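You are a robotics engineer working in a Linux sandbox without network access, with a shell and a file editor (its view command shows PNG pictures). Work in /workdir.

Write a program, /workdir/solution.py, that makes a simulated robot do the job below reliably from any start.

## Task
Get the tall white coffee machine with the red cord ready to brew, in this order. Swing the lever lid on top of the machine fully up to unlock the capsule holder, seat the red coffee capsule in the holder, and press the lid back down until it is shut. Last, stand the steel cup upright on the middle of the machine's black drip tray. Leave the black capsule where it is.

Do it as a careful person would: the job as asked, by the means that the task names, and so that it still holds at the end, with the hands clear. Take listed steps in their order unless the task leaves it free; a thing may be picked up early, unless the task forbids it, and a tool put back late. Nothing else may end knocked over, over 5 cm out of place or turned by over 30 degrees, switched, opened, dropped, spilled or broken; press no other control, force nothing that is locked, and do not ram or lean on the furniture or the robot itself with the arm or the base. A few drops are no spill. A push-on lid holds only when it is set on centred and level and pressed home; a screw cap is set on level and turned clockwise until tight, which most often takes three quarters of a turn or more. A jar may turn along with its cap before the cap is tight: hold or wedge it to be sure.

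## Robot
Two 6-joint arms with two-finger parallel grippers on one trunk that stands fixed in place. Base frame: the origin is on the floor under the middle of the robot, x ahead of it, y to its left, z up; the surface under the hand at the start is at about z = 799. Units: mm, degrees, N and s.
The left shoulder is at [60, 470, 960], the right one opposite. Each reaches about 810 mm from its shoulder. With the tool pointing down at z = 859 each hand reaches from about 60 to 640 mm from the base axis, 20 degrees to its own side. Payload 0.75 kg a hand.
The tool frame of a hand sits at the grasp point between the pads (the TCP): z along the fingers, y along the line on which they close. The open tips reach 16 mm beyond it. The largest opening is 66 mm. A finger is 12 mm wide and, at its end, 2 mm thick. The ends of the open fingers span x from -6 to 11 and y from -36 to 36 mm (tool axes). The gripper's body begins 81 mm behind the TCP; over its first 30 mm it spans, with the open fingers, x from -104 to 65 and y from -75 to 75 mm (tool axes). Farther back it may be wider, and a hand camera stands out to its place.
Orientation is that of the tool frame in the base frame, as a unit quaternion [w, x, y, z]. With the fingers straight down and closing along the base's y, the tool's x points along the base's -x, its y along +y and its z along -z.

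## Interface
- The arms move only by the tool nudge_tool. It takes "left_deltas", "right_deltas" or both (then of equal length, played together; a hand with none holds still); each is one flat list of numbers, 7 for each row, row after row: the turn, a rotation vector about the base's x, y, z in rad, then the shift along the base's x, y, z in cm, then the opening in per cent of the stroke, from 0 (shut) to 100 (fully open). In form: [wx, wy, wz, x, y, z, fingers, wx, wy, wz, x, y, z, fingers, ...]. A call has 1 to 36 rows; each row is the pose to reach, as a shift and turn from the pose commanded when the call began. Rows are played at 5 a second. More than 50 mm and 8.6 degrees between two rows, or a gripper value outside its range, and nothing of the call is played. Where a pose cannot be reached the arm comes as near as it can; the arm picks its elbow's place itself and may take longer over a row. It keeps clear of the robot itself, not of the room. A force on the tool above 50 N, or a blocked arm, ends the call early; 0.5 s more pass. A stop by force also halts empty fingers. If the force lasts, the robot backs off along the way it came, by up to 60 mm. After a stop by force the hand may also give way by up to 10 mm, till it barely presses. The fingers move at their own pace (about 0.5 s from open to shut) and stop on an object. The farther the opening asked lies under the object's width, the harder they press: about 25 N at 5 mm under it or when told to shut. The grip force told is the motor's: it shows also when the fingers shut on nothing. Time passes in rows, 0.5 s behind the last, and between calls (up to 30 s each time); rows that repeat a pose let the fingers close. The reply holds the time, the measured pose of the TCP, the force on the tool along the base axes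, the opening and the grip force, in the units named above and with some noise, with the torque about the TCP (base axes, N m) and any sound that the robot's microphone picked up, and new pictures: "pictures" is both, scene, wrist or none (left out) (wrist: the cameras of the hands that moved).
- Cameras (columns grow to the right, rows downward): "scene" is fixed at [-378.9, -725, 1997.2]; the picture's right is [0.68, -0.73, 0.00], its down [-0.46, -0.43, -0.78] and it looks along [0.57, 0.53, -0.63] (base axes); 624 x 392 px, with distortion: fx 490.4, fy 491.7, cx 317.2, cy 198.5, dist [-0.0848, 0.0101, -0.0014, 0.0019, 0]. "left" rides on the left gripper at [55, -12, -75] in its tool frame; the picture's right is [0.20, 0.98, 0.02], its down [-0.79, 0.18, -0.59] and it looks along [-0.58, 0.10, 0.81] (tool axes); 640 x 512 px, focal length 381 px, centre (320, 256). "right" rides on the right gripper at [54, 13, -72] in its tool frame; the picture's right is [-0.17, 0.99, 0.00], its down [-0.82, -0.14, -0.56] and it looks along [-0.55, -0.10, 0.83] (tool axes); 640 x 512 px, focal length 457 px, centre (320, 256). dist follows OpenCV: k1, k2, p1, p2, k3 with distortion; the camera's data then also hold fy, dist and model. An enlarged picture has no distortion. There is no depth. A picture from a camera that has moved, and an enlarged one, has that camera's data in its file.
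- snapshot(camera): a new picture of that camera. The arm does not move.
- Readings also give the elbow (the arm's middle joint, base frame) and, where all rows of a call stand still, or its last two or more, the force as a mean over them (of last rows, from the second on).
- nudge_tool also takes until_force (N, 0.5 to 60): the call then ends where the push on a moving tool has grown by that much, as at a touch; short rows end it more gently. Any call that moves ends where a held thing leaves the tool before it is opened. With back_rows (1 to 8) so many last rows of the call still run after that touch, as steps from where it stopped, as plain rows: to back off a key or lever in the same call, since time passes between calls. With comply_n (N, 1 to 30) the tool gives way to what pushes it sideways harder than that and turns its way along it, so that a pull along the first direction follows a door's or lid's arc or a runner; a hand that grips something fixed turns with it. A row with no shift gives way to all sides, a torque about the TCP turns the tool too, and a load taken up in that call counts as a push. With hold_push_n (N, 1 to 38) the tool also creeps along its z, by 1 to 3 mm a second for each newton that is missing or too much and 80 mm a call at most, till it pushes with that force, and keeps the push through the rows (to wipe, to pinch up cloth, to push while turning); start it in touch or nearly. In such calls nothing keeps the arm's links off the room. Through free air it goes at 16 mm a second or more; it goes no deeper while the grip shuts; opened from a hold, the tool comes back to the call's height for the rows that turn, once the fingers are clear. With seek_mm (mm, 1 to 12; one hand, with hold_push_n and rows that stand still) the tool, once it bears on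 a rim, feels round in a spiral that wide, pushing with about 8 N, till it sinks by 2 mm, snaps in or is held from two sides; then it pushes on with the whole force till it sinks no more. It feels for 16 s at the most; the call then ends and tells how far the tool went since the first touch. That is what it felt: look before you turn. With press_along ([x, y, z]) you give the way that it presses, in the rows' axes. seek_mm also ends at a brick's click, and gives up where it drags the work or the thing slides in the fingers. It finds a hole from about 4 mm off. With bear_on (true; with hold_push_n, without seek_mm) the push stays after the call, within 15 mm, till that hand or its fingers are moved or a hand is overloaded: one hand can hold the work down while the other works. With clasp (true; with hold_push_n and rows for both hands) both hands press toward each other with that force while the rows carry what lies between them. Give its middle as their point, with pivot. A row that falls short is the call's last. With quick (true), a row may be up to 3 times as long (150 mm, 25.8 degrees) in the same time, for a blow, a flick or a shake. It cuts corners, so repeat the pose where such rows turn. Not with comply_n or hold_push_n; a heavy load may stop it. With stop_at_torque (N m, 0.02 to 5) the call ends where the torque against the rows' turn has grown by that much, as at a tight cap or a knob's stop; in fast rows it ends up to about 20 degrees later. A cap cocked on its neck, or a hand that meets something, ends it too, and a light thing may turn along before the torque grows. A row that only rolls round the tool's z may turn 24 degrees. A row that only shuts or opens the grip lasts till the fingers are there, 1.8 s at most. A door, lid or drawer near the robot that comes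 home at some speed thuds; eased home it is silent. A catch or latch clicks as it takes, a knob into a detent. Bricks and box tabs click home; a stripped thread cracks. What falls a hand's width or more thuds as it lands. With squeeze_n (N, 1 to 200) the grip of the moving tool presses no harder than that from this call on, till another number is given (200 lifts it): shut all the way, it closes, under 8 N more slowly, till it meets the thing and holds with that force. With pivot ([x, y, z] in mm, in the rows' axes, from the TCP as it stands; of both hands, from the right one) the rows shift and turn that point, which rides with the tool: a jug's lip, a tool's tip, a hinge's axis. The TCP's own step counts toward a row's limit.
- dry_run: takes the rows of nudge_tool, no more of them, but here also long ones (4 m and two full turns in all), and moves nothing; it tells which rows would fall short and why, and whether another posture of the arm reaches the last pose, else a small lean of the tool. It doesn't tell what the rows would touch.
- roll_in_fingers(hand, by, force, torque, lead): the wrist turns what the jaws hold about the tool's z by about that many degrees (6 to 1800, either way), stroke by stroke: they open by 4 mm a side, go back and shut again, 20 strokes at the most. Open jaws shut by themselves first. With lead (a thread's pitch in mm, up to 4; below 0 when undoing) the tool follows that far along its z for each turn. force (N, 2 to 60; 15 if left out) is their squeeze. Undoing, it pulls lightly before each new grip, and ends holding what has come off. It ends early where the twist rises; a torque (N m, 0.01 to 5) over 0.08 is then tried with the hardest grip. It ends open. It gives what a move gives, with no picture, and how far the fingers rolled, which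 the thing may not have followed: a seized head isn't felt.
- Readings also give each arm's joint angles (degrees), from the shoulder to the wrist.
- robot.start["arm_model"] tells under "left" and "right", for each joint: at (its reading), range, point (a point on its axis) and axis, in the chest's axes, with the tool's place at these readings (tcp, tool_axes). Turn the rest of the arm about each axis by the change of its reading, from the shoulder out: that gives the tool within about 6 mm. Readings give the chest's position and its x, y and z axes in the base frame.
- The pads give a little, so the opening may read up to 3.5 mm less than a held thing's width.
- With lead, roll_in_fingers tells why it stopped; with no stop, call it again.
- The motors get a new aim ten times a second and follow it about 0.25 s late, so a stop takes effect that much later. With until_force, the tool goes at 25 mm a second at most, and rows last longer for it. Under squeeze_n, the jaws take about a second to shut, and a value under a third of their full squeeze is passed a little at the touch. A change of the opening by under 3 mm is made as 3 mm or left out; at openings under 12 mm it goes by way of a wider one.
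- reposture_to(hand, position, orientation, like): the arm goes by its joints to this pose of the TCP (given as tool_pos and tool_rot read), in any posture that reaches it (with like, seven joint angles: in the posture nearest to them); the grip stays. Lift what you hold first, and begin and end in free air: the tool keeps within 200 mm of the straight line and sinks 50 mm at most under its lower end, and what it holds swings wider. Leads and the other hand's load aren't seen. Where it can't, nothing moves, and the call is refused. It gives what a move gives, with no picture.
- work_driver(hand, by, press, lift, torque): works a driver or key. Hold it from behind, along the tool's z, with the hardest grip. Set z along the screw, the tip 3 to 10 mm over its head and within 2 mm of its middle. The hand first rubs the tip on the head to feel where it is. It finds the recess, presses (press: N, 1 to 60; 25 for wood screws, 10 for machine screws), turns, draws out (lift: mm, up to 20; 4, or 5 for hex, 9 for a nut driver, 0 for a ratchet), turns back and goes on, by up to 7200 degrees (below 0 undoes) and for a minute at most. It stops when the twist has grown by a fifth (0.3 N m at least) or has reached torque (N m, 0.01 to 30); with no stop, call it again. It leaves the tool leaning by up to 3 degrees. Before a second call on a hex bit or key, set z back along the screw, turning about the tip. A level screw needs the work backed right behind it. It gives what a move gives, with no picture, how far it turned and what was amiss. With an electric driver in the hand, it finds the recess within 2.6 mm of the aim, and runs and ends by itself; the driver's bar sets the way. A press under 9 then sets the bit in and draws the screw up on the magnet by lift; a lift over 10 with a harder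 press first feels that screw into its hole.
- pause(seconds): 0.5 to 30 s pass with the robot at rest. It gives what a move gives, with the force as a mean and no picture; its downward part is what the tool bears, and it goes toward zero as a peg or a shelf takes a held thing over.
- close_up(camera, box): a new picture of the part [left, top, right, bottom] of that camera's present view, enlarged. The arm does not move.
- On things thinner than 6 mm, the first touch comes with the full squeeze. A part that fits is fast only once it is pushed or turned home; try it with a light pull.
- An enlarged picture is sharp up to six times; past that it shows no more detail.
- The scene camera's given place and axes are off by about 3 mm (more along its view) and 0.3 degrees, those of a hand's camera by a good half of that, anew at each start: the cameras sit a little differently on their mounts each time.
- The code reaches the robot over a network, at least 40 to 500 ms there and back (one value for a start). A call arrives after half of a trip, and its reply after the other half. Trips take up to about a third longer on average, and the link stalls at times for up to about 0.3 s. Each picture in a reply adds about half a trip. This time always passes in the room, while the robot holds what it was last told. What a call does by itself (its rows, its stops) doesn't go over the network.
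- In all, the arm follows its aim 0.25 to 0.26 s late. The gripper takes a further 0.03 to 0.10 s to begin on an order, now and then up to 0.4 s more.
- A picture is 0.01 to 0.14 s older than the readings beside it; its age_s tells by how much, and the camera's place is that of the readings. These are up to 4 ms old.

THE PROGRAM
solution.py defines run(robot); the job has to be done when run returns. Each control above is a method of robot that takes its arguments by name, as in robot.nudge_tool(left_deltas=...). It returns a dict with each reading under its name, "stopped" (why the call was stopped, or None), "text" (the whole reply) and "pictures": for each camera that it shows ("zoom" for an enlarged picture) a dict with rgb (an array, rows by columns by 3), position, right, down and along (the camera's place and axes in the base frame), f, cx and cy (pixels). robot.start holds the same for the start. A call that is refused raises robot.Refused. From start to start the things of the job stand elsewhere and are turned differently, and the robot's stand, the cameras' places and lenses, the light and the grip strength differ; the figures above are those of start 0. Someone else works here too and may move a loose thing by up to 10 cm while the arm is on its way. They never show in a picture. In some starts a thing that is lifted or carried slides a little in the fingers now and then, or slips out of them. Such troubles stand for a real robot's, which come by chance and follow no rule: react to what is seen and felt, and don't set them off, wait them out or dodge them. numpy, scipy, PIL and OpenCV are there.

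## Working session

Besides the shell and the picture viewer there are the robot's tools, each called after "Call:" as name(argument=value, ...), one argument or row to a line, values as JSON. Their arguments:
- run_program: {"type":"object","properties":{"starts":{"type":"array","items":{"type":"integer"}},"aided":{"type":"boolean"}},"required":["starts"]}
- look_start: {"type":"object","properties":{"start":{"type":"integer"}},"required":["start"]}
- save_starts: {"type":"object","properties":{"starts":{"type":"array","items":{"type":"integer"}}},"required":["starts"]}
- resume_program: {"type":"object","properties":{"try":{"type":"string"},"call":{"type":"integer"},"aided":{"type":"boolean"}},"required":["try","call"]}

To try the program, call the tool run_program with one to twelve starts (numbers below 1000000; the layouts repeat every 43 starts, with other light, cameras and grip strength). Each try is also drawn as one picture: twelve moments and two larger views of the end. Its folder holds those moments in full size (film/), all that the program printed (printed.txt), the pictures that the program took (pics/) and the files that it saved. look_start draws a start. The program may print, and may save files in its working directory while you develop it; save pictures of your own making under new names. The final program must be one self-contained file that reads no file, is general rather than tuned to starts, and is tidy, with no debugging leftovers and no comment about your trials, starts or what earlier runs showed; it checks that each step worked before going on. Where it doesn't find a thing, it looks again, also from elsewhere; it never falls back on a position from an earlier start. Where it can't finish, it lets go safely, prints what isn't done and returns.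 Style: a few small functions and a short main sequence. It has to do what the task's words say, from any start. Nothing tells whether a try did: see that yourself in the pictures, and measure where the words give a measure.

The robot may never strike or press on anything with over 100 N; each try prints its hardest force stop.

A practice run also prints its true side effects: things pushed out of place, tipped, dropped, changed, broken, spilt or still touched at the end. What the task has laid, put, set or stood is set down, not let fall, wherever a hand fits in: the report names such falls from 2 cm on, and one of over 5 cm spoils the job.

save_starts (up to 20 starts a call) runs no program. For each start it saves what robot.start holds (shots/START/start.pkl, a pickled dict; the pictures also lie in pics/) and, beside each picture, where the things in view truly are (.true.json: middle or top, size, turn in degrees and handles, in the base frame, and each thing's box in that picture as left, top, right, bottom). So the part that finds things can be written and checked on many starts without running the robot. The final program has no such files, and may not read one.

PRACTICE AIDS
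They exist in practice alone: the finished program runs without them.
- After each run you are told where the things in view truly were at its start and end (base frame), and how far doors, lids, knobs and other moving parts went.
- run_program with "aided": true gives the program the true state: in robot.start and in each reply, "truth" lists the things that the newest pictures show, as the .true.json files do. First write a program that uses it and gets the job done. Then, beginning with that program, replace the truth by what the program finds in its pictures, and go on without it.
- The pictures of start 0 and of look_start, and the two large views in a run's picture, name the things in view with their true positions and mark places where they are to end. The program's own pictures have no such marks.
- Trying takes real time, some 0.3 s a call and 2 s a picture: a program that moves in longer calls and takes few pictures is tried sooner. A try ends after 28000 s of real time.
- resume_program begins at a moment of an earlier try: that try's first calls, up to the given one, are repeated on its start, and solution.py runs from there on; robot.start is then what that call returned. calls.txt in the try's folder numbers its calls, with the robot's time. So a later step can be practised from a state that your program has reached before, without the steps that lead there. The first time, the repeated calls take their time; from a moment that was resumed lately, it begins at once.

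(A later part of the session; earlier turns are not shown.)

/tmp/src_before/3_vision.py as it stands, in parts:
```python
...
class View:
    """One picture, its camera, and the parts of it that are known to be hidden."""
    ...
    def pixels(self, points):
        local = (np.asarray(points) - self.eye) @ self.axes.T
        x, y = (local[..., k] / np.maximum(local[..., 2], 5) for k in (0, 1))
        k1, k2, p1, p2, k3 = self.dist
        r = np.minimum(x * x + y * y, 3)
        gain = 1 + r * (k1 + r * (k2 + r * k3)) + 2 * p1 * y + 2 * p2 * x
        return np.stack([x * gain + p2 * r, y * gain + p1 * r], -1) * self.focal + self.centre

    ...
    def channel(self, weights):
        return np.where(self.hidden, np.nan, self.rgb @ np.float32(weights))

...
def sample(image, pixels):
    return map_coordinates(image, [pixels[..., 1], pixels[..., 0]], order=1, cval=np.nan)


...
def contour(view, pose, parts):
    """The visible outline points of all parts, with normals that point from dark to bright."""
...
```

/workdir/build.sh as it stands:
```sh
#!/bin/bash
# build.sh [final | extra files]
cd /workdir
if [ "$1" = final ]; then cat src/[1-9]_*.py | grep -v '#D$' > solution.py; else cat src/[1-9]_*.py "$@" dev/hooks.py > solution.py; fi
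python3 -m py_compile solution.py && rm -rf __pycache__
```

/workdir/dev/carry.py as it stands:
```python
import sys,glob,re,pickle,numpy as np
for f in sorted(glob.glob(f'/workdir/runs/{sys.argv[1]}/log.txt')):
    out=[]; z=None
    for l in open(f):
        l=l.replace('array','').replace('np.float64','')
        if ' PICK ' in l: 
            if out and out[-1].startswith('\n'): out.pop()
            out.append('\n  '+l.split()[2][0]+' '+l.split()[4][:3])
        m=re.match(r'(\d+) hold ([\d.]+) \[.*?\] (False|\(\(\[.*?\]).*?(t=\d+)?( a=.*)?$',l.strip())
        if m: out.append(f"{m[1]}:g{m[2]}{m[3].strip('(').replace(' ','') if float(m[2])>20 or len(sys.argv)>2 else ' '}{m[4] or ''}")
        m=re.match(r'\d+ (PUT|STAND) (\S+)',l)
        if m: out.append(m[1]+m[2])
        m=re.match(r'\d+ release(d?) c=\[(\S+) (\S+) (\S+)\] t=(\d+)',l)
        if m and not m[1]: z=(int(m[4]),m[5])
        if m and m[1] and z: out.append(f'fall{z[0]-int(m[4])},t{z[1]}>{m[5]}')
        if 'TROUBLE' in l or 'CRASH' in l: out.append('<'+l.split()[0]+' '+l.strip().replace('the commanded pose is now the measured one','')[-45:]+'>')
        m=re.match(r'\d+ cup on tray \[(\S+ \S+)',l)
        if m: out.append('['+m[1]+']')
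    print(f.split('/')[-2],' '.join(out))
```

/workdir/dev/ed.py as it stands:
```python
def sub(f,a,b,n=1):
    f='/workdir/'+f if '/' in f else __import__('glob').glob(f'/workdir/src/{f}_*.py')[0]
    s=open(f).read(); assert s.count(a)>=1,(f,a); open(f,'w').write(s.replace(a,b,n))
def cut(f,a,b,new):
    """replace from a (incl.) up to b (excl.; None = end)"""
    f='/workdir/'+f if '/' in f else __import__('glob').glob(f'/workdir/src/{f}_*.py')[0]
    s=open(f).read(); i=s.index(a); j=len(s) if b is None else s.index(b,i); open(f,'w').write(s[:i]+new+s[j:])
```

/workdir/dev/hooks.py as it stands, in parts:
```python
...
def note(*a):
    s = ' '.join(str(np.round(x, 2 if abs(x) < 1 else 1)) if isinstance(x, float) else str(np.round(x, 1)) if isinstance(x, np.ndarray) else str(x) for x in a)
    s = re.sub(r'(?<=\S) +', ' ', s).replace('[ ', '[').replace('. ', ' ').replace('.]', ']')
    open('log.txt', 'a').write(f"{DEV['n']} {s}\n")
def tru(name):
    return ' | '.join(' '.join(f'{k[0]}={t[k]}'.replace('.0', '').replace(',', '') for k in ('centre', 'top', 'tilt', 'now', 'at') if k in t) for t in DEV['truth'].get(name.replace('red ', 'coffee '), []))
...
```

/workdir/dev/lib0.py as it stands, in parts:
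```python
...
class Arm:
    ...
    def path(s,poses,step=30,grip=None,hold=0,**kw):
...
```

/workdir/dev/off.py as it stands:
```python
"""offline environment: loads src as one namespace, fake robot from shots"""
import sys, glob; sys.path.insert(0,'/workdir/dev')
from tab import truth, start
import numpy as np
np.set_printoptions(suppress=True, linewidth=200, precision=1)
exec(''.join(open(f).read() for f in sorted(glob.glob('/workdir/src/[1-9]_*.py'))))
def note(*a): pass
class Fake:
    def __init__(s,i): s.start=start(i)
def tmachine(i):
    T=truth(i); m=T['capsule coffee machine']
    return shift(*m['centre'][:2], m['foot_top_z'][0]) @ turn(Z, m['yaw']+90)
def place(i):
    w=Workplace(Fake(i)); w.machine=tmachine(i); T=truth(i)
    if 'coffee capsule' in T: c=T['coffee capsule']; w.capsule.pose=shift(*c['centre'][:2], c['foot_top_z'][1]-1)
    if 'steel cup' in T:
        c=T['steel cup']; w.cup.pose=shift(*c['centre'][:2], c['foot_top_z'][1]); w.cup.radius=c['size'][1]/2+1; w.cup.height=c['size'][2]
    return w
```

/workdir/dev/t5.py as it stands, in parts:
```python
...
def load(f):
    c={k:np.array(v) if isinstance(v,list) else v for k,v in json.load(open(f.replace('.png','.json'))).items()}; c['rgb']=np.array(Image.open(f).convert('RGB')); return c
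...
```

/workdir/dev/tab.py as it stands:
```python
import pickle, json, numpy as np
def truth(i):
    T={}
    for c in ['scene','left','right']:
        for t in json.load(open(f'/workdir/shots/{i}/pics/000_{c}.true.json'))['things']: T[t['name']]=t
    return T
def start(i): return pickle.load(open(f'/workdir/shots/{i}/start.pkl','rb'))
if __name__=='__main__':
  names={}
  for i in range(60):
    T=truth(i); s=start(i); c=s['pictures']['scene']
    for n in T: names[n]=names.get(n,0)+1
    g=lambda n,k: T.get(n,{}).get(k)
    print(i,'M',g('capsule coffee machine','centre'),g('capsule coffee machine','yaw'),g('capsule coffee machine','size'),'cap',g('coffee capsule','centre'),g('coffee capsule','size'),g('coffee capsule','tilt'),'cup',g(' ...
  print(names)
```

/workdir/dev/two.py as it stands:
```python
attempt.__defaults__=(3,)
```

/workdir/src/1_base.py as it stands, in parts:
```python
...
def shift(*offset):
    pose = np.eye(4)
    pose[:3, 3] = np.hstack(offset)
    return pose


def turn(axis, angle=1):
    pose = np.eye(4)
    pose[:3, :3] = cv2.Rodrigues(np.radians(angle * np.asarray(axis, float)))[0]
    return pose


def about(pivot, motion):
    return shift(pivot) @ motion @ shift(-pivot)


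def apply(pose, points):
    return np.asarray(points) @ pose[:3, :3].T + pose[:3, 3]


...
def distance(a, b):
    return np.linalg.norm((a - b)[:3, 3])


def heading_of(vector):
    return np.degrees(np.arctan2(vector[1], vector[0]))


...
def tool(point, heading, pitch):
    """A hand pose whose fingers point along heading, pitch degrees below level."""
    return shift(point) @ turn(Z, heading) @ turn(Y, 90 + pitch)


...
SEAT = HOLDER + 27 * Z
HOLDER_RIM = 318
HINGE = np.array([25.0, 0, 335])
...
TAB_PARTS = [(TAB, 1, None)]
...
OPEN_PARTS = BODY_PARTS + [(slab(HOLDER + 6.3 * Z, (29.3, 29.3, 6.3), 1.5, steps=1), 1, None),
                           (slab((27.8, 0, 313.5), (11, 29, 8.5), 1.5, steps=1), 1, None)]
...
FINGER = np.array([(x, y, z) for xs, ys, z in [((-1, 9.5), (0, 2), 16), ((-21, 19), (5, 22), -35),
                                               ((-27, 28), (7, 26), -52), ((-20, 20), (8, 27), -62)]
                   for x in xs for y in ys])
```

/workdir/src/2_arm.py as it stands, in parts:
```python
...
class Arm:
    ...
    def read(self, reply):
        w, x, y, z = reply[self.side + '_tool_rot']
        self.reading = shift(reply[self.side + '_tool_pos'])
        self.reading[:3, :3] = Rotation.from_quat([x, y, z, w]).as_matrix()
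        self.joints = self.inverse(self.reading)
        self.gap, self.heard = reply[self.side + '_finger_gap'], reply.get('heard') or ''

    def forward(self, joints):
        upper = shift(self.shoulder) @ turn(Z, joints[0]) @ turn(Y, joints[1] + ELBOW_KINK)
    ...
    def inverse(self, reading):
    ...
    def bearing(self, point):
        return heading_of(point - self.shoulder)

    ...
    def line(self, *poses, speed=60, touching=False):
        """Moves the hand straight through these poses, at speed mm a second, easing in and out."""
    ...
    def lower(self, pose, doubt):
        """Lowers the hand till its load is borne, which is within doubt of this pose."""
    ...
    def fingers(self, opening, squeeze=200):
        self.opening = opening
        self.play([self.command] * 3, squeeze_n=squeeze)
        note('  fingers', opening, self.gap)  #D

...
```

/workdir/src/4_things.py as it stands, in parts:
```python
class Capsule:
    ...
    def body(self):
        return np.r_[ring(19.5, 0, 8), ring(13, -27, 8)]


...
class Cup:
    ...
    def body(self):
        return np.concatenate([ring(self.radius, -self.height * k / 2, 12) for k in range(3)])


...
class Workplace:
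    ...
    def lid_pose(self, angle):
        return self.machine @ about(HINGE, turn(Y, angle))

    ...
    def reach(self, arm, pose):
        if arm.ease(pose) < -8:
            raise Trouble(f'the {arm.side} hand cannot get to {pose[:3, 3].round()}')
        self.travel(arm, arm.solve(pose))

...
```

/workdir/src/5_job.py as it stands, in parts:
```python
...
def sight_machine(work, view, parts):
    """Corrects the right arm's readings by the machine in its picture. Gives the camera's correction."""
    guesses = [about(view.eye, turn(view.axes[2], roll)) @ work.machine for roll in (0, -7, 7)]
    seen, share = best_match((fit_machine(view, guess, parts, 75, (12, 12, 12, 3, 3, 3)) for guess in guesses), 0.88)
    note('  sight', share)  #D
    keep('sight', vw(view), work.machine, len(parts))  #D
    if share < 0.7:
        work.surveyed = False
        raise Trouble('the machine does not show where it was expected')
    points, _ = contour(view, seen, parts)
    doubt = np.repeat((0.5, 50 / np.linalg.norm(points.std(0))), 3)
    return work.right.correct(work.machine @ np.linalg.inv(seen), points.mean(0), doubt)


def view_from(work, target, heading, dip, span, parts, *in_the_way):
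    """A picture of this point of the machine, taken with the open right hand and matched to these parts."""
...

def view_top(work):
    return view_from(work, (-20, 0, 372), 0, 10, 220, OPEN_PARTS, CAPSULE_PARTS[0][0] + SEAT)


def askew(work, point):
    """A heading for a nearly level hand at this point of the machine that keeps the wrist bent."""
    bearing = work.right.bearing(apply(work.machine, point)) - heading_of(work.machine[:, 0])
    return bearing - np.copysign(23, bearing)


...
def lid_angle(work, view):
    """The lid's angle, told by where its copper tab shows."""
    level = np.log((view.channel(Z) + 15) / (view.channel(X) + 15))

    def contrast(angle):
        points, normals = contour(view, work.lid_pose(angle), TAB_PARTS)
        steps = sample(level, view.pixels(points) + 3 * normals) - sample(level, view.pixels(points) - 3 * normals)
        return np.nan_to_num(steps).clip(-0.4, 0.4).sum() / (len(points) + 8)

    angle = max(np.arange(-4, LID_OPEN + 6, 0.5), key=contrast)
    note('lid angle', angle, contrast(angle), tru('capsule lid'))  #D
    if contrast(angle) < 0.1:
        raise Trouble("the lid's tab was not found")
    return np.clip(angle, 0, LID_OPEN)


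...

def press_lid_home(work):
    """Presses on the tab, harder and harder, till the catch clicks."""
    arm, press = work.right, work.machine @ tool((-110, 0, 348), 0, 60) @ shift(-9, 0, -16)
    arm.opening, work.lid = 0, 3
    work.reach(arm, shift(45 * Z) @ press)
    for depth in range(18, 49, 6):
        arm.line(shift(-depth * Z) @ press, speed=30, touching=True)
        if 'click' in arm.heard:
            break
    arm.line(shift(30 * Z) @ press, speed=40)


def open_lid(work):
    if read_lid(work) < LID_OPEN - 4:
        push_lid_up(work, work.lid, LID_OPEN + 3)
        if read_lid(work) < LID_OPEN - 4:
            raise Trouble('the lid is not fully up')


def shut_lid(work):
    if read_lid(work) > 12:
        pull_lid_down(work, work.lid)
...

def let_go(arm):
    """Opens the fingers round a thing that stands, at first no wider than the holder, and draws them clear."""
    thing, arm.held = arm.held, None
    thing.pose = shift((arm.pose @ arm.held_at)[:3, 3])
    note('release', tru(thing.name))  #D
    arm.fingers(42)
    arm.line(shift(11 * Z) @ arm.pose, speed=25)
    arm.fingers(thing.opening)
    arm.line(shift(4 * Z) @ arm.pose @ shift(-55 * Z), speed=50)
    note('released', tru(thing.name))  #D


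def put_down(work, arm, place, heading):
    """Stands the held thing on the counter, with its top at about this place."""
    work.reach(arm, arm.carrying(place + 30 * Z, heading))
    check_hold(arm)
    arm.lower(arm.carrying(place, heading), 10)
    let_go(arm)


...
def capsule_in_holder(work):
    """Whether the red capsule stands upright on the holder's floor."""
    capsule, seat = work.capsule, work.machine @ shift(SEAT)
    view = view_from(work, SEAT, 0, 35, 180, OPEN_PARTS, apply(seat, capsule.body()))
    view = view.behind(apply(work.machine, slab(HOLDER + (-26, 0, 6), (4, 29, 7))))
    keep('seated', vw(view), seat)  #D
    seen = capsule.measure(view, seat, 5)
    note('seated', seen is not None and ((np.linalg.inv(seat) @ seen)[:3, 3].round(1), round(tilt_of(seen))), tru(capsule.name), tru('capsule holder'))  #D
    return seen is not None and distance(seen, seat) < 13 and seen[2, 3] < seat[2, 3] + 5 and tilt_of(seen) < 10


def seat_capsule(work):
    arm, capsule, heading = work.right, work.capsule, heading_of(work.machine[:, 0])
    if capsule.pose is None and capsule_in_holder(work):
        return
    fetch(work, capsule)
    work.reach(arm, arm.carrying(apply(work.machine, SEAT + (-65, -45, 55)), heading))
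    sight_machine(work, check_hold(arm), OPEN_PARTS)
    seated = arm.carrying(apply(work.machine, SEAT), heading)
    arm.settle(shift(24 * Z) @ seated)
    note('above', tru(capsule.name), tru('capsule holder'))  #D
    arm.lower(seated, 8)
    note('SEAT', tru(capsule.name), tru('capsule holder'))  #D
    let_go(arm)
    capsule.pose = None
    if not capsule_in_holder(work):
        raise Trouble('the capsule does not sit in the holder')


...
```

View /workdir/dev/m1.png

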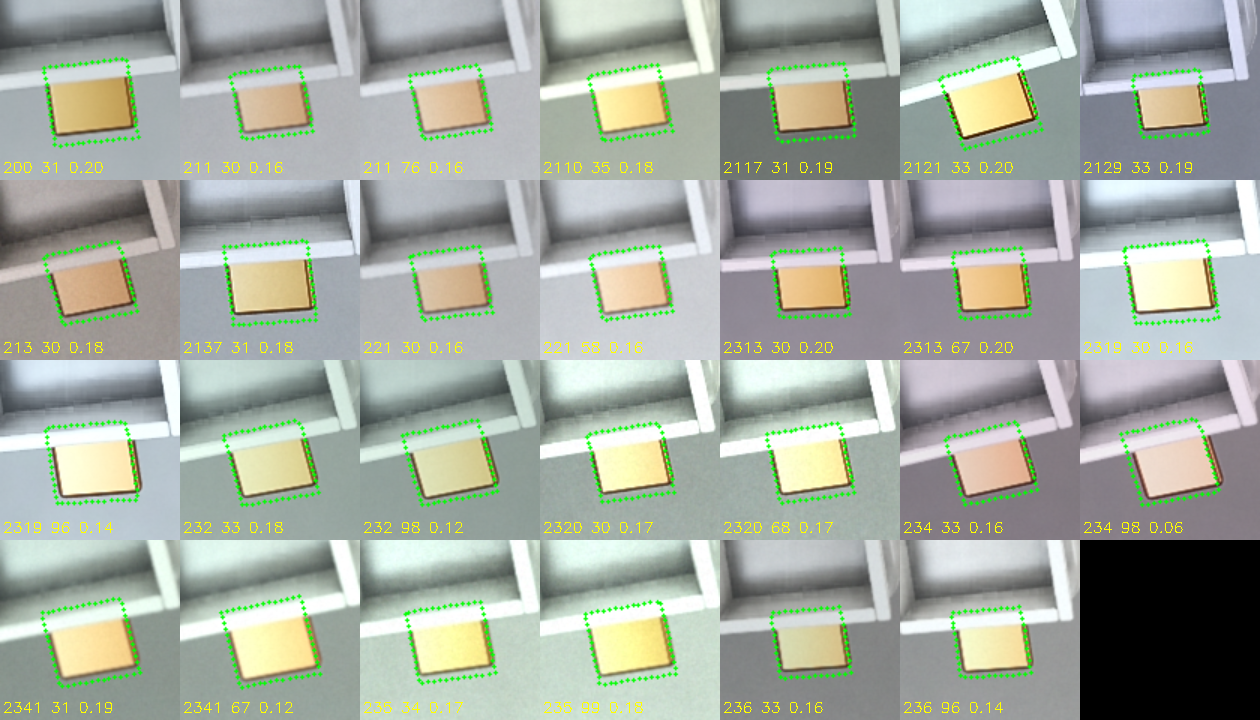

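```bash
cd /workdir && cat > dev/t13.py <<'E'
from kp import *
L=pickle.load(open('/workdir/dev/lids.pkl','rb'))
def mk(d):
    v=View(dict(rgb=d['img'],position=d['eye'],right=d['axes'][0],down=d['axes'][1],along=d['axes'][2],f=d['focal'][0],fy=d['focal'][1],cx=d['centre'][0]+.5,cy=d['centre'][1]+.5,dist=d['dist'])); v.hidden=d['hidden']; v.img=d['img']; return v
A=np.arange(-4,106,1.)
for run,n,k,tr,a,c,d,seen,share in L:
    v=mk(d); res=[]
    for ch,clip in ((X,.4),(Y,.15)):
        level=np.log((v.channel(Z)+15)/(v.channel(ch)+15))
        S=[]
        for ang in A:
            lid=seen@about(HINGE,turn(Y,ang))
            p,nn=contour(v,lid,TAB_PARTS)
            u=v.pixels(p)
            st=sample(level,u+5*nn)-sample(level,u-5*nn)
            S.append(np.nan_to_num(st).clip(-clip,clip).sum()/(len(p)+8)/clip)
        S=np.array(S); good=abs(A-tr)<15
        res.append(f'{A[S.argmax()]:4.0f} true {S[good].max():.2f} false {S[~good].max():.2f}@{A[~good][S[~good].argmax()]:3.0f}')
    if k==6 or tr>0 or n<25: print(run,n,k,tr,' | '.join(res))
E
cd dev && python3 t13.py
```

```text
020_start0 19 4 -0.0    1 true 0.87 false 0.00@ 15 |    1 true 0.87 false 0.00@ 15
020_start0 31 6 100.0  102 true 0.53 false 0.31@ 85 |  102 true 0.52 false 0.31@ 85
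021_start1 19 4 -0.0    1 true 0.84 false 0.01@ 18 |    1 true 0.84 false 0.01@ 19
021_start1 30 6 100.0  102 true 0.42 false 0.23@ 85 |  102 true 0.48 false 0.28@ 85
021_start1 73 4 100.0   11 true 0.00 false 0.05@ 11 |   11 true 0.00 false 0.08@ 11
021_start1 76 6 100.0  102 true 0.42 false 0.27@ 85 |  102 true 0.49 false 0.30@ 85
021_start10 24 4 -0.0    1 true 0.85 false 0.00@ 18 |    1 true 0.85 false 0.00@ 19
021_start10 35 6 100.0  102 true 0.46 false 0.28@ 85 |  103 true 0.49 false 0.30@ 85
021_start17 20 4 -0.0    0 true 0.86 false 0.00@ 15 |    0 true 0.86 false 0.00@ 15
021_start17 31 6 100.0  102 true 0.49 false 0.28@ 85 |  102 true 0.50 false 0.30@ 85
021_start21 22 4 -0.0    0 true 0.87 false 0.00@ 15 |    0 true 0.87 false 0.00@ 15
021_start21 33 6 99.7  101 true 0.54 false 0.27@ 84 |  104 true 0.50 false 0.29@ 84
021_start29 22 4 -0.0    0 true 0.85 false 0.01@ 19 |    0 true 0.85 false 0.01@ 19
021_start29 33 6 100.0  102 true 0.50 false 0.26@ 85 |  102 true 0.50 false 0.28@ 85
021_start3 19 4 -0.0    1 true 0.86 false 0.00@ 15 |    1 true 0.86 false 0.01@ 15
021_start3 30 6 100.0  101 true 0.44 false 0.14@ 85 |  101 true 0.49 false 0.19@ 85
021_start37 20 4 -0.0    0 true 0.87 false 0.00@ 15 |    0 true 0.87 false 0.00@ 15
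021_start37 31 6 100.0  103 true 0.47 false 0.28@ 85 |  102 true 0.51 false 0.29@ 85
022_start1 19 4 -0.0    1 true 0.84 false 0.01@ 18 |    1 true 0.85 false 0.01@ 19
022_start1 30 6 100.0  102 true 0.42 false 0.25@ 85 |  102 true 0.48 false 0.29@ 85
022_start1 58 6 100.0  102 true 0.41 false 0.22@ 85 |  101 true 0.48 false 0.28@ 85
023_start13 19 4 -0.0    0 true 0.85 false 0.01@ 18 |    0 true 0.85 false 0.00@ 19
023_start13 30 6 100.0  102 true 0.51 false 0.15@ 85 |  101 true 0.52 false 0.20@ 85
023_start13 67 6 100.0  102 true 0.52 false 0.18@ -2 |  102 true 0.53 false 0.21@ 85
023_start19 19 4 -0.0    0 true 0.86 false 0.00@ 15 |    0 true 0.87 false 0.00@ 15
023_start19 30 6 100.0  102 true 0.42 false 0.07@ 17 |  102 true 0.52 false 0.09@ 17
023_start19 96 6 100.0  100 true 0.48 false 0.14@ -1 |  100 true 0.54 false 0.12@ 85
023_start2 22 4 -0.0    1 true 0.86 false 0.00@ 15 |    0 true 0.86 false 0.00@ 15
023_start2 33 6 100.0  101 true 0.43 false 0.08@ 70 |  102 true 0.51 false 0.12@ 76
023_start2 98 6 100.0  100 true 0.43 false 0.15@ -1 |  102 true 0.51 false 0.14@ -1
023_start20 19 4 -0.0    0 true 0.86 false 0.00@ 18 |    0 true 0.86 false 0.00@ 16
023_start20 30 6 100.0  101 true 0.44 false 0.14@ 85 |  104 true 0.47 false 0.27@ 85
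023_start20 68 6 100.0  101 true 0.44 false 0.20@ -2 |  105 true 0.45 false 0.27@ 85
023_start4 22 4 -0.0    0 true 0.86 false 0.00@ 19 |    0 true 0.84 false 0.00@ 16
023_start4 33 6 100.0  101 true 0.40 false 0.08@ 71 |  101 true 0.50 false 0.10@ 77
023_start4 98 6 100.0  100 true 0.30 false 0.14@  0 |  101 true 0.45 false 0.10@  3
023_start4 101 4 100.0   -1 true 0.00 false 0.24@ -1 |    4 true 0.00 false 0.14@  4
023_start4 114 4 100.0   -1 true 0.00 false 0.28@ -1 |    4 true 0.00 false 0.15@  4
023_start41 20 4 -0.0    1 true 0.87 false 0.00@ 15 |    1 true 0.87 false 0.00@ 15
023_start41 31 6 100.0  101 true 0.47 false 0.12@ 77 |  101 true 0.50 false 0.15@ 77
023_start41 67 6 100.0  100 true 0.46 false 0.20@  1 |  103 true 0.49 false 0.23@  2
023_start5 23 4 -0.0    1 true 0.85 false 0.00@ 16 |    1 true 0.86 false 0.00@ 15
023_start5 34 6 100.0  101 true 0.44 false 0.24@ 85 |  103 true 0.46 false 0.30@ 84
023_start5 99 6 99.8  102 true 0.48 false 0.29@  1 |   93 true 0.48 false 0.32@ 82
023_start6 22 4 -0.0    0 true 0.85 false 0.01@ 18 |    0 true 0.85 false 0.02@ 17
023_start6 33 6 100.0  102 true 0.37 false 0.08@ 77 |  102 true 0.49 false 0.13@ 77
023_start6 96 6 100.0  100 true 0.37 false 0.23@  1 |  102 true 0.48 false 0.13@ 81
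```

```bash
cd /workdir && cat > /tmp/p.py <<'E'
import sys; sys.path.insert(0,'/workdir/dev')
from ed import *
cut('5','def view_top','def askew','''def view_top(work):
    """Looks at the raised lid from a little to one side, where its tab doesn't glare."""
    heading = np.copysign(24, work.right.bearing(work.machine[:3, 3]) - heading_of(work.machine[:, 0]))
    capsule = apply(work.machine @ shift(SEAT), work.capsule.body())
    return view_from(work, (-15, 0, 372), heading, 12, 225, OPEN_PARTS, capsule)


''')
cut('5','    level = np.log((view.channel(Z)','    angle = max(np.arange(-4','''    level = np.log((view.channel(Z) + 15) / (view.channel(Y) + 15)) / 0.15

    def contrast(angle):
        points, normals = contour(view, work.lid_pose(angle), TAB_PARTS)
        pixels, across = view.pixels(points), np.multiply.outer((2, 4, 6), normals)
        steps = sample(level, pixels + across) - sample(level, pixels - across)
        return np.nan_to_num(steps).clip(-1, 1).sum() / (steps.size + 24)

''')
sub('5','contrast(angle) < 0.1:','contrast(angle) < 0.27:')
sub('5','    if share < 0.7:\n        work.surveyed','    if share < 0.76:\n        work.surveyed')
cut('5','def let_go','def put_down','''def let_go(arm):
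    """Opens the fingers round a thing that stands, from higher up if they are hemmed in, and draws them clear."""
    thing = arm.held
    note('release', tru(thing.name))  #D
    arm.fingers(thing.opening)
    for _ in range(2):
        if arm.gap < thing.opening - 8:
            arm.fingers(0, thing.squeeze)
            arm.line(shift(5 * Z) @ arm.pose)
            arm.fingers(thing.opening)
    arm.held, thing.pose = None, shift((arm.pose @ arm.held_at)[:3, 3])
    arm.line(shift(11 * Z) @ arm.pose, shift(15 * Z) @ arm.pose @ shift(-55 * Z), speed=40)
    note('released', tru(thing.name))  #D


''')
cut('5',"    arm.lower(seated, 8)","    note('SEAT'","""    fingertips = apply(np.linalg.inv(work.machine) @ seated, FINGER)[:, 2].min()
    arm.line(shift(max(HOLDER_RIM + 2 - fingertips, 0) * Z) @ seated, speed=20)
""")
E
python3 /tmp/p.py && ./build.sh dev/two.py && python3 - <<'E'
import sys; sys.path.insert(0,'/workdir/dev')
from tab import *
print(truth(41)['steel cup'])
print(sorted((round(truth(i)['steel cup']['size'][0]),round(truth(i)['steel cup']['size'][2])) for i in range(43) if 'steel cup' in truth(i)))
E
```

```text
{'name': 'steel cup', 'centre': [828.0, -182.0, 837.0], 'size': [75.0, 71.0, 85.0], 'yaw': 159.0, 'tilt': 0, 'foot_top_z': [794.0, 879.0]}
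[(67, 75), (67, 76), (67, 78), (67, 84), (67, 85), (69, 77), (69, 80), (69, 83), (70, 75), (70, 79), (70, 82), (70, 85), (70, 87), (71, 74), (71, 78), (71, 79), (71, 80), (71, 82), (71, 87), (72, 75), (72, 80), (72, 83), (72, 84), (72, 84), (72, 85), (73, 75), (73, 85), (73, 85), (74, 74), (74, 78), (74, 85), (75, 81), (75, 82), (75, 85), (76, 75), (77, 75), (77, 76), (77, 76), (77, 80), (77, 81), (77, 84), (78, 80), (78, 81)]
```

Call:
run_program(
  starts=[4],
  aided=true,
)

```text
start 4: the program ran to its end; ended at 336 s after 182 calls; force stops 0; side effects: none; picture: runs/024_start4/film.png
truly, at the start (base frame, mm): capsule lid middle [610.0, -375.0, 1145.0], turned to -0.0 degrees (shut 0.0, open 100.0); coffee capsule middle [536.0, 141.0, 815.0], turned -135.0 degrees; capsule holder top [606.0, -375.0, 1106.0], turned -86.0 degrees; steel cup middle [508.0, 275.0, 839.0], turned 0.0 degrees; coffee machine drip tray top [579.0, -377.0, 868.0], turned -86.0 degrees; long coffee key middle [540.0, -398.0, 1044.0], slid to -0.0 (shut 0.0, open 2.0); espresso key middle [537.0, -362.0, 1044.0], slid to -0.0 (shut 0.0, open 2.0); capsule coffee machine middle [656.0, -372.0, 963.0], turned -86.0 degrees; long spoon middle [427.0, 740.0, 803.0], turned 176.0 degrees
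truly, at the end (base frame, mm): capsule lid middle [610.0, -374.0, 1145.0], turned to -0.0 degrees (shut 0.0, open 100.0); coffee capsule middle [610.0, -379.0, 1120.0], turned 160.0 degrees; capsule holder top [606.0, -375.0, 1106.0], turned -87.0 degrees; steel cup middle [578.0, -377.0, 906.0], turned -116.0 degrees; coffee machine drip tray top [579.0, -376.0, 868.0], turned -87.0 degrees; long coffee key middle [539.0, -397.0, 1044.0], slid to -0.0 (shut 0.0, open 2.0); espresso key middle [537.0, -361.0, 1044.0], slid to -0.0 (shut 0.0, open 2.0)
truly, parts that move: capsule lid turns from 0 (shut) to 100 (open) degrees: -0 at the start, -0 to 100 on the way, -0 at the end; long coffee key slides from 0 (shut) to 2 (open) mm: -0 at the start, -0 to -0 on the way, -0 at the end; espresso key slides from 0 (shut) to 2 (open) mm: -0 at the start, -0 to -0 on the way, -0 at the end; humidifier mist dial turns from 0 (shut) to 120 (open) degrees: 0 at the start, 0 to 0 on the way, 0 at the end
The machine is ready to brew.
```

```bash
cd /workdir && ./lg 4 'above' -m | cut -c1-200 | sed -n '1,/DONE press/p' | grep -v -e travel; ./lg 4 | grep 'lid angle'; python3 dev/carry.py '024*'
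```

```text
== /workdir/runs/024_start4
76 above c=[602 -375 1147] t=2 a=76 t=[606 -375 1106] a=76
77   mv r 8 [611.8 -374.5 1142 ] e [-0.4 0.5 2 ] q [10 23 47 0 79 9] F [27 4 15] 34.7
77 SEAT c=[602 -375 1130] t=2 a=77 t=[606 -375 1106] a=77
77 release c=[602 -375 1130] t=2 a=77
78   fingers 66.0 65.8
79   mv r 12 [581.9 -376.8 1206.1] e [-0.3 -0.4 3.1] q [10 22 35 0 91 8] F [-2 -1 -11] 65.8
79 released c=[610 -379 1120] t=0 a=79
80   mv r 6 [529.8 -359.1 1181 ] e [-0.4 -0.6 2.4] q [13 22 36 1 106 11] F [18 4 12] 65.8
82   sight 0.97
82   correct r [0.3 -1.4 -0.6 -0.2 -0.5 0.2] -> [2.1 0.5 0.6 -4.1 -3 -1.7 -6.8 -6 4.8]
82 seated (array([8.7, -5.3, -5.7]), 1) c=[610 -379 1120] t=0 a=82 t=[606 -375 1106] a=82
82 DONE seat the red capsule
83   mv r 9 [512.6 -407.2 1195.7] e [0.2 -0.7 1 ] q [-1 -1 74 23 72 -26] F [16 0 12] 65.8
85   sight 0.95
85   correct r [-2.9 -0.7 4 0.3 0.8 1.2] -> [2.1 0.7 0.4 -3.9 -2.9 -1.8 -10.3 -8.3 8.4]
85 lid angle 101.5 0.46025288 c=[702 -368 1204] n=100 a=85
86   mv r 10 [636.1 -372.6 1291.8] e [-1.7 0.2 0.5] q [11 9 66 -17 28 22] F [-15 -3 -9] 65.8
87   mv r 7 [672.8 -369.2 1285.6] e [0.6 0.9 0.4] q [10 17 55 -14 30 19] F [-21 -4 -14] 65.8
89   correct r [2.4 1.3 0.6 -0.1 -0.2 -0 ] -> [2.2 0.7 0.4 -3.9 -2.9 -1.7 -8.6 -8.1 9.4]
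90   mv r 8 [711.2 -366.8 1277.8] e [-0.2 0.4 -0.4] q [9 27 41 -10 34 15] F [-27 -4 -17] 65.8
91   fingers 0 35.5
92   mv r 23 [538 -381.5 1165.5] e [-2.9 -1.5 3.4] q [12 2 77 -3 64 13] F [0 1 10] 35.8
93   mv r 1 [538 -381.6 1164.4] e [0 -0.1 -1 ] q [11 2 77 -3 64 13] F [8 1 7] 35.7
94   fingers 66.0 65.8
95   mv r 8 [504.4 -385 1208.3] e [-1.9 -1.1 5.3] q [12 -3 74 -3 71 12] F [0 0 -10] 65.8
96   mv r 8 [547.6 -379.4 1215 ] e [0.9 0 2.2] q [11 16 43 -1 93 9] F [-21 -3 -19] 0.0
97   mv r 14 [544.5 -380 1175 ] e [-2.3 -0.4 24.8] q [11 8 64 0 76 11] F [21 5 23] 0.0
98   mv r 2 [544.2 -380.1 1174.6] e [-2.6 -0.6 30.3] q [11 7 66 -1 74 11] F [20 4 26] 0.0
99   mv r 2 [543.9 -380.2 1174.4] e [-2.9 -0.7 36 ] q [11 7 67 -1 73 11] F [20 5 30] 0.0
100   mv r 2 [543.5 -380.3 1174.1] e [-3.4 -0.8 41.5] q [11 6 68 -1 72 11] F [21 5 32] 0.0
101   mv r 2 [543.1 -380.5 1173.3] e [-3.7 -1.1 46.6] q [11 5 70 -1 70 11] F [22 6 37] 0.0
102   !! nudge_tool {'heard': 'click'}
102   mv r 2 [542.7 -380.5 1169.5] e [-4.1 -1 48.8] q [11 5 71 -1 69 11] F [21 6 38] 0.0
103   mv r 13 [547.1 -380 1198.8] e [0.4 -0.5 1.1] q [11 14 49 0 88 10] F [-20 -3 -17] 0.0
104   mv r 7 [399.1 -342.2 1207.4] e [-1.1 0.8 0.1] q [20 3 57 2 113 20] F [15 5 13] 65.9
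105   mv r 6 [399.5 -343.3 1157.5] e [-0 0.8 0.5] q [20 -1 73 2 102 20] F [15 7 11] 65.9
107   sight 1.0
107   correct r [0.8 -0.2 1 -0.1 0.2 0.1] -> [2.2 0.8 0.4 -4 -2.9 -1.8 -8.1 -8.1 10.5]
107 lid angle 0.5 0.7669128 c=[610 -374 1145] n=-0 a=107
107 DONE press the lid shut
22 lid angle 0.0 0.78578025 c=[610 -375 1145] n=-0 a=22
33 lid angle 102.5 0.44188407 c=[702 -368 1204] n=100 a=33
85 lid angle 101.5 0.46025288 c=[702 -368 1204] n=100 a=85
107 lid angle 0.5 0.7669128 c=[610 -374 1145] n=-0 a=107
024_start4 
  l cap 46:g37.8[6.1,-0.9,2.2]t=0 49:g37.8[6,-1.5,2]t=2 PUT5.9 fall5,t2>0 
  r cap 69:g35.0[5.1,0.5,-0.5]t=0 74:g34.7[5.4,0.4,-1.7]t=4 fall10,t2>0 
  l cup 120:g2.6 t=2 123:g2.6 t=2 PUT0.31 fall0,t1>0 
  r cup 145:g2.1 t=5 149:g1.9 t=9 PUT12.5 STAND8 fall0,t1>0 [-21.5 12.1] [-9.7 10.1] [-1.1 -0.9]
```

```bash
cd /workdir && for f in runs/0*/log.txt; do grep -B1 -A1 "'click'" $f | grep -B1 -A1 "'click'" | grep ' mv r [12] ' | sed "s|^|$(basename $(dirname $f)) |" | sed 's/ mv r [0-9]* \[[^]]*\]//' | cut -c1-120 | head -2; done
```

```text
021_start10 82   e [-1.8 3.6 35.2] q [-56 -9 84 8 68 -23] F [11 -15 33] 0.0
021_start10 83   e [-2.2 3.8 36.6] q [-55 -9 86 8 67 -23] F [8 -15 35] 0.0
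021_start17 79   e [-2.8 -2.2 28.9] q [19 -14 90 -9 68 15] F [15 8 30] 0.0
021_start17 80   e [-3.2 -2.3 31 ] q [19 -14 91 -9 67 15] F [12 6 32] 0.0
021_start21 80   e [-1.7 2.8 26.1] q [-42 -11 89 7 67 -16] F [10 -8 24] 0.0
021_start29 104   e [-3.9 -1.7 41.2] q [13 5 68 -6 72 11] F [24 4 34] 0.0
021_start29 105   e [-4.4 -1.7 43.2] q [13 5 69 -6 71 12] F [21 4 33] 0.0
021_start3 99   e [-3.2 -1.5 25.6] q [10 10 63 -1 75 8] F [19 3 21] 0.0
021_start37 80   e [-2.5 3.1 35.6] q [-47 -10 86 7 65 -14] F [12 -12 34] 0.0
021_start37 81   e [-2.9 3.5 37.3] q [-47 -10 88 7 64 -14] F [12 -12 35] 0.0
022_start1 74   e [-3.2 -2.6 36 ] q [21 -6 83 -10 68 16] F [13 6 32] 0.0
022_start1 75   e [-3.7 -2.9 38.1] q [21 -7 84 -9 67 16] F [12 6 32] 0.0
023_start13 81   e [-1.8 5.1 32.6] q [-58 -8 85 14 70 -26] F [6 -8 27] 0.0
023_start13 82   e [-2.2 5.4 34.6] q [-58 -8 86 14 69 -27] F [5 -8 30] 0.0
023_start19 110   e [-2.1 -1.6 32.3] q [23 -8 83 -10 70 19] F [18 8 30] 0.0
023_start19 111   e [-2.5 -1.8 34.4] q [23 -9 85 -10 68 19] F [16 8 33] 0.0
023_start2 112   e [-3.4 -2.6 31.6] q [22 -2 77 -14 70 21] F [16 5 27] 0.0
023_start2 113   e [-4 -2.9 33.5] q [22 -2 79 -14 69 21] F [16 6 28] 0.0
023_start20 84   e [-2.5 0.6 42.1] q [-58 -8 86 10 67 -22] F [10 -20 40] 0.0
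023_start20 85   e [-3 1.1 43.9] q [-58 -9 87 10 66 -23] F [8 -18 41] 0.0
023_start5 113   e [-2.3 -1.9 28.8] q [20 3 73 -4 72 14] F [20 7 26] 0.0
023_start5 114   e [-2.9 -1.9 30.6] q [20 2 74 -4 71 14] F [14 7 26] 0.0
023_start6 111   e [-4.9 -2.8 41.9] q [24 0 77 -7 68 16] F [12 7 32] 0.0
023_start6 112   e [-5.6 -2.9 43.9] q [24 -1 78 -7 67 17] F [10 6 33] 0.0
024_start4 101   e [-3.7 -1.1 46.6] q [11 5 70 -1 70 11] F [22 6 37] 0.0
024_start4 102   e [-4.1 -1 48.8] q [11 5 71 -1 69 11] F [21 6 38] 0.0
```

```bash
cd /workdir && cat > dev/t14.py <<'E'
from kp import *
C=pickle.load(open('/workdir/runs/024_start4/calls.pkl','rb'))
w=place(4); a=w.right
i=[k for k,c in enumerate(C) if c[2].get('heard')=='click'][-1]
a.read(C[i-6][2]); p0=a.reading.copy(); print(a.joints)
z=0
for k in range(i-5,i+1):
    a.read(C[k][2]); d=63+6*(k-i+5)
    g=a.inverse(shift(-d*Z)@p0)
    print(a.joints, g-a.joints, np.array(C[k][2]['right_contact_force']), np.array(C[k][2]['right_ft_torque'])*10)
E
cd dev; python3 t14.py
```

```text
[10.8 16.5 42.6 -0.6 92.6  9.4]
[10.7  8.3 64.  -0.5 76.2 10.6] [ 0.1  1.4  1.5 -0.2  0.2 -0.9] [20.6  4.6 23. ] [-0.7  3.3  0.1]
[10.7  7.4 65.6 -0.5 74.5 10.9] [ 0.1  1.9  1.5 -0.1  0.6 -1.3] [19.6  4.4 26.5] [-1.2  2.6 -0.2]
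[10.7  6.8 66.8 -0.5 73.2 10.9] [ 0.1  2.3  2.  -0.1  0.6 -1.3] [20.2  4.8 29.5] [-1.3  2.7 -0.4]
[10.8  6.  68.3 -0.8 71.6 11.1] [ 0.1  2.8  2.   0.1  1.  -1.5] [21.2  4.8 31.8] [-1.7  2.4 -0.2]
[10.8  5.1 70.1 -1.  69.6 11.2] [ 0.   3.5  1.7  0.4  1.7 -1.5] [22.1  5.5 37.4] [-1.7  2.2  0.1]
[10.8  4.9 71.2 -1.1 68.8 11.4] [-0.   3.5  2.   0.4  1.3 -1.7] [21.2  6.  37.5] [-2.   2.  -0.3]
```

```bash
cd /workdir && cat > /tmp/p.py <<'E'
import sys; sys.path.insert(0,'/workdir/dev')
from ed import *
cut('5','def press_lid_home','def open_lid','''def press_lid_home(work):
    """Presses on the tab, harder and harder, till the catch clicks.

    The aim swings down on an arc, which loads the soft joints evenly and so presses straight down.
    """
    arm, touch = work.right, work.machine @ tool((-110, 0, 348), 0, 58) @ shift(-9, 0, -16)
    outward, across = turn(Z, arm.bearing(touch[:3, 3]))[:3, :2].T

    def aim(depth):
        return about(touch[:3, 3] - 400 * outward, turn(across, np.degrees(depth / 400))) @ touch

    arm.opening, work.lid = 0, 3
    work.reach(arm, aim(-45))
    for depth in range(16, 72, 5):
        arm.line(aim(depth), speed=30, touching=True)
        if 'click' in arm.heard or arm.force > 44:
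            break
    arm.line(aim(-30), speed=40)


''')
sub('2',"""        self.gap, self.heard = reply[self.side + '_finger_gap'], reply.get('heard') or ''
""","""        self.gap, self.heard = reply[self.side + '_finger_gap'], reply.get('heard') or ''
        self.force = np.linalg.norm(reply[self.side + '_contact_force'])
""")
sub('5','HOLDER_RIM + 2 - fingertips','HOLDER_RIM - fingertips')
sub('5','distance(seen, seat) < 13','distance(seen, seat) < 17')
E
python3 /tmp/p.py && ./build.sh dev/two.py
```

```text
(no output)
```

Call:
run_program(
  starts=[4,20],
  aided=true,
)

```text
start 4: the program ran to its end; ended at 338 s after 185 calls; force stops 0; side effects: none; picture: runs/025_start4/film.png
truly, at the start (base frame, mm): capsule lid middle [610.0, -375.0, 1145.0], turned to -0.0 degrees (shut 0.0, open 100.0); coffee capsule middle [536.0, 141.0, 815.0], turned -135.0 degrees; capsule holder top [606.0, -375.0, 1106.0], turned -86.0 degrees; steel cup middle [508.0, 275.0, 839.0], turned 0.0 degrees; coffee machine drip tray top [579.0, -377.0, 868.0], turned -86.0 degrees; long coffee key middle [540.0, -398.0, 1044.0], slid to -0.0 (shut 0.0, open 2.0); espresso key middle [537.0, -362.0, 1044.0], slid to -0.0 (shut 0.0, open 2.0); capsule coffee machine middle [656.0, -372.0, 963.0], turned -86.0 degrees; long spoon middle [427.0, 740.0, 803.0], turned 176.0 degrees
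truly, at the end (base frame, mm): capsule lid middle [610.0, -374.0, 1145.0], turned to -0.0 degrees (shut 0.0, open 100.0); coffee capsule middle [604.0, -375.0, 1120.0], turned 161.0 degrees; capsule holder top [606.0, -375.0, 1106.0], turned -87.0 degrees; steel cup middle [578.0, -375.0, 906.0], turned -109.0 degrees; coffee machine drip tray top [579.0, -376.0, 868.0], turned -87.0 degrees; long coffee key middle [539.0, -397.0, 1044.0], slid to -0.0 (shut 0.0, open 2.0); espresso key middle [537.0, -361.0, 1044.0], slid to -0.0 (shut 0.0, open 2.0)
truly, parts that move: capsule lid turns from 0 (shut) to 100 (open) degrees: -0 at the start, -0 to 100 on the way, -0 at the end; long coffee key slides from 0 (shut) to 2 (open) mm: -0 at the start, -0 to -0 on the way, -0 at the end; espresso key slides from 0 (shut) to 2 (open) mm: -0 at the start, -0 to -0 on the way, -0 at the end; humidifier mist dial turns from 0 (shut) to 120 (open) degrees: 0 at the start, 0 to 0 on the way, 0 at the end
The machine is ready to brew.

start 20: the program ran to its end; ended at 321 s after 191 calls; force stops 1, the hardest at 50 N; side effects: steel cup tipped; steel cup was dropped, not set down; picture: runs/025_start20/film.png
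truly, at the start (base frame, mm): capsule lid middle [371.0, -852.0, 1142.0], turned to -0.0 degrees (shut 0.0, open 100.0); coffee capsule middle [626.0, -444.0, 812.0], turned -112.0 degrees; capsule holder top [367.0, -849.0, 1103.0], turned -127.0 degrees; steel cup middle [543.0, -342.0, 836.0], turned 97.0 degrees; coffee machine drip tray top [346.0, -833.0, 865.0], turned -127.0 degrees; long coffee key middle [303.0, -823.0, 1041.0], slid to -0.0 (shut 0.0, open 2.0); espresso key middle [325.0, -794.0, 1041.0], slid to -0.0 (shut 0.0, open 2.0); capsule coffee machine middle [407.0, -880.0, 960.0], turned -127.0 degrees
truly, at the end (base frame, mm): capsule lid middle [371.0, -851.0, 1142.0], turned to -0.0 degrees (shut 0.0, open 100.0); capsule holder top [367.0, -849.0, 1103.0], turned -127.0 degrees; steel cup middle [-60.0, -679.0, 28.0], turned 11.0 degrees; coffee machine drip tray top [346.0, -833.0, 865.0], turned -127.0 degrees
truly, parts that move: capsule lid turns from 0 (shut) to 100 (open) degrees: -0 at the start, -0 to 100 on the way, -0 at the end; long coffee key slides from 0 (shut) to 2 (open) mm: -0 at the start, -0 to -0 on the way, -0 at the end; espresso key slides from 0 (shut) to 2 (open) mm: -0 at the start, -0 to -0 on the way, -0 at the end; humidifier mist dial turns from 0 (shut) to 120 (open) degrees: 0 at the start, 0 to 0 on the way, 0 at the end; long counter near door turns from 0 (shut) to 100 (open) degrees: 0 at the start, 0 to 0 on the way, 0 at the end
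Trying to press the lid shut: the lid is not shut
Trying to press the lid shut: the right arm was stopped: stopped in row 1 (right hand): the force on the tool passed its limit at 50 N (the readings are from after the stop); the commanded pose is now the measured one
Trying to stand the cup on the tray: the right arm was stopped: stopped in row 10 (right hand): the held thing left the tool; the commanded pose is now the measured one
While freeing the right hand: the steel cup is not in the fingers
Trying to stand the cup on the tray: the steel cup was not found
Trying to stand the cup on the tray: the steel cup was not found
Not done: stand the cup on the tray
```

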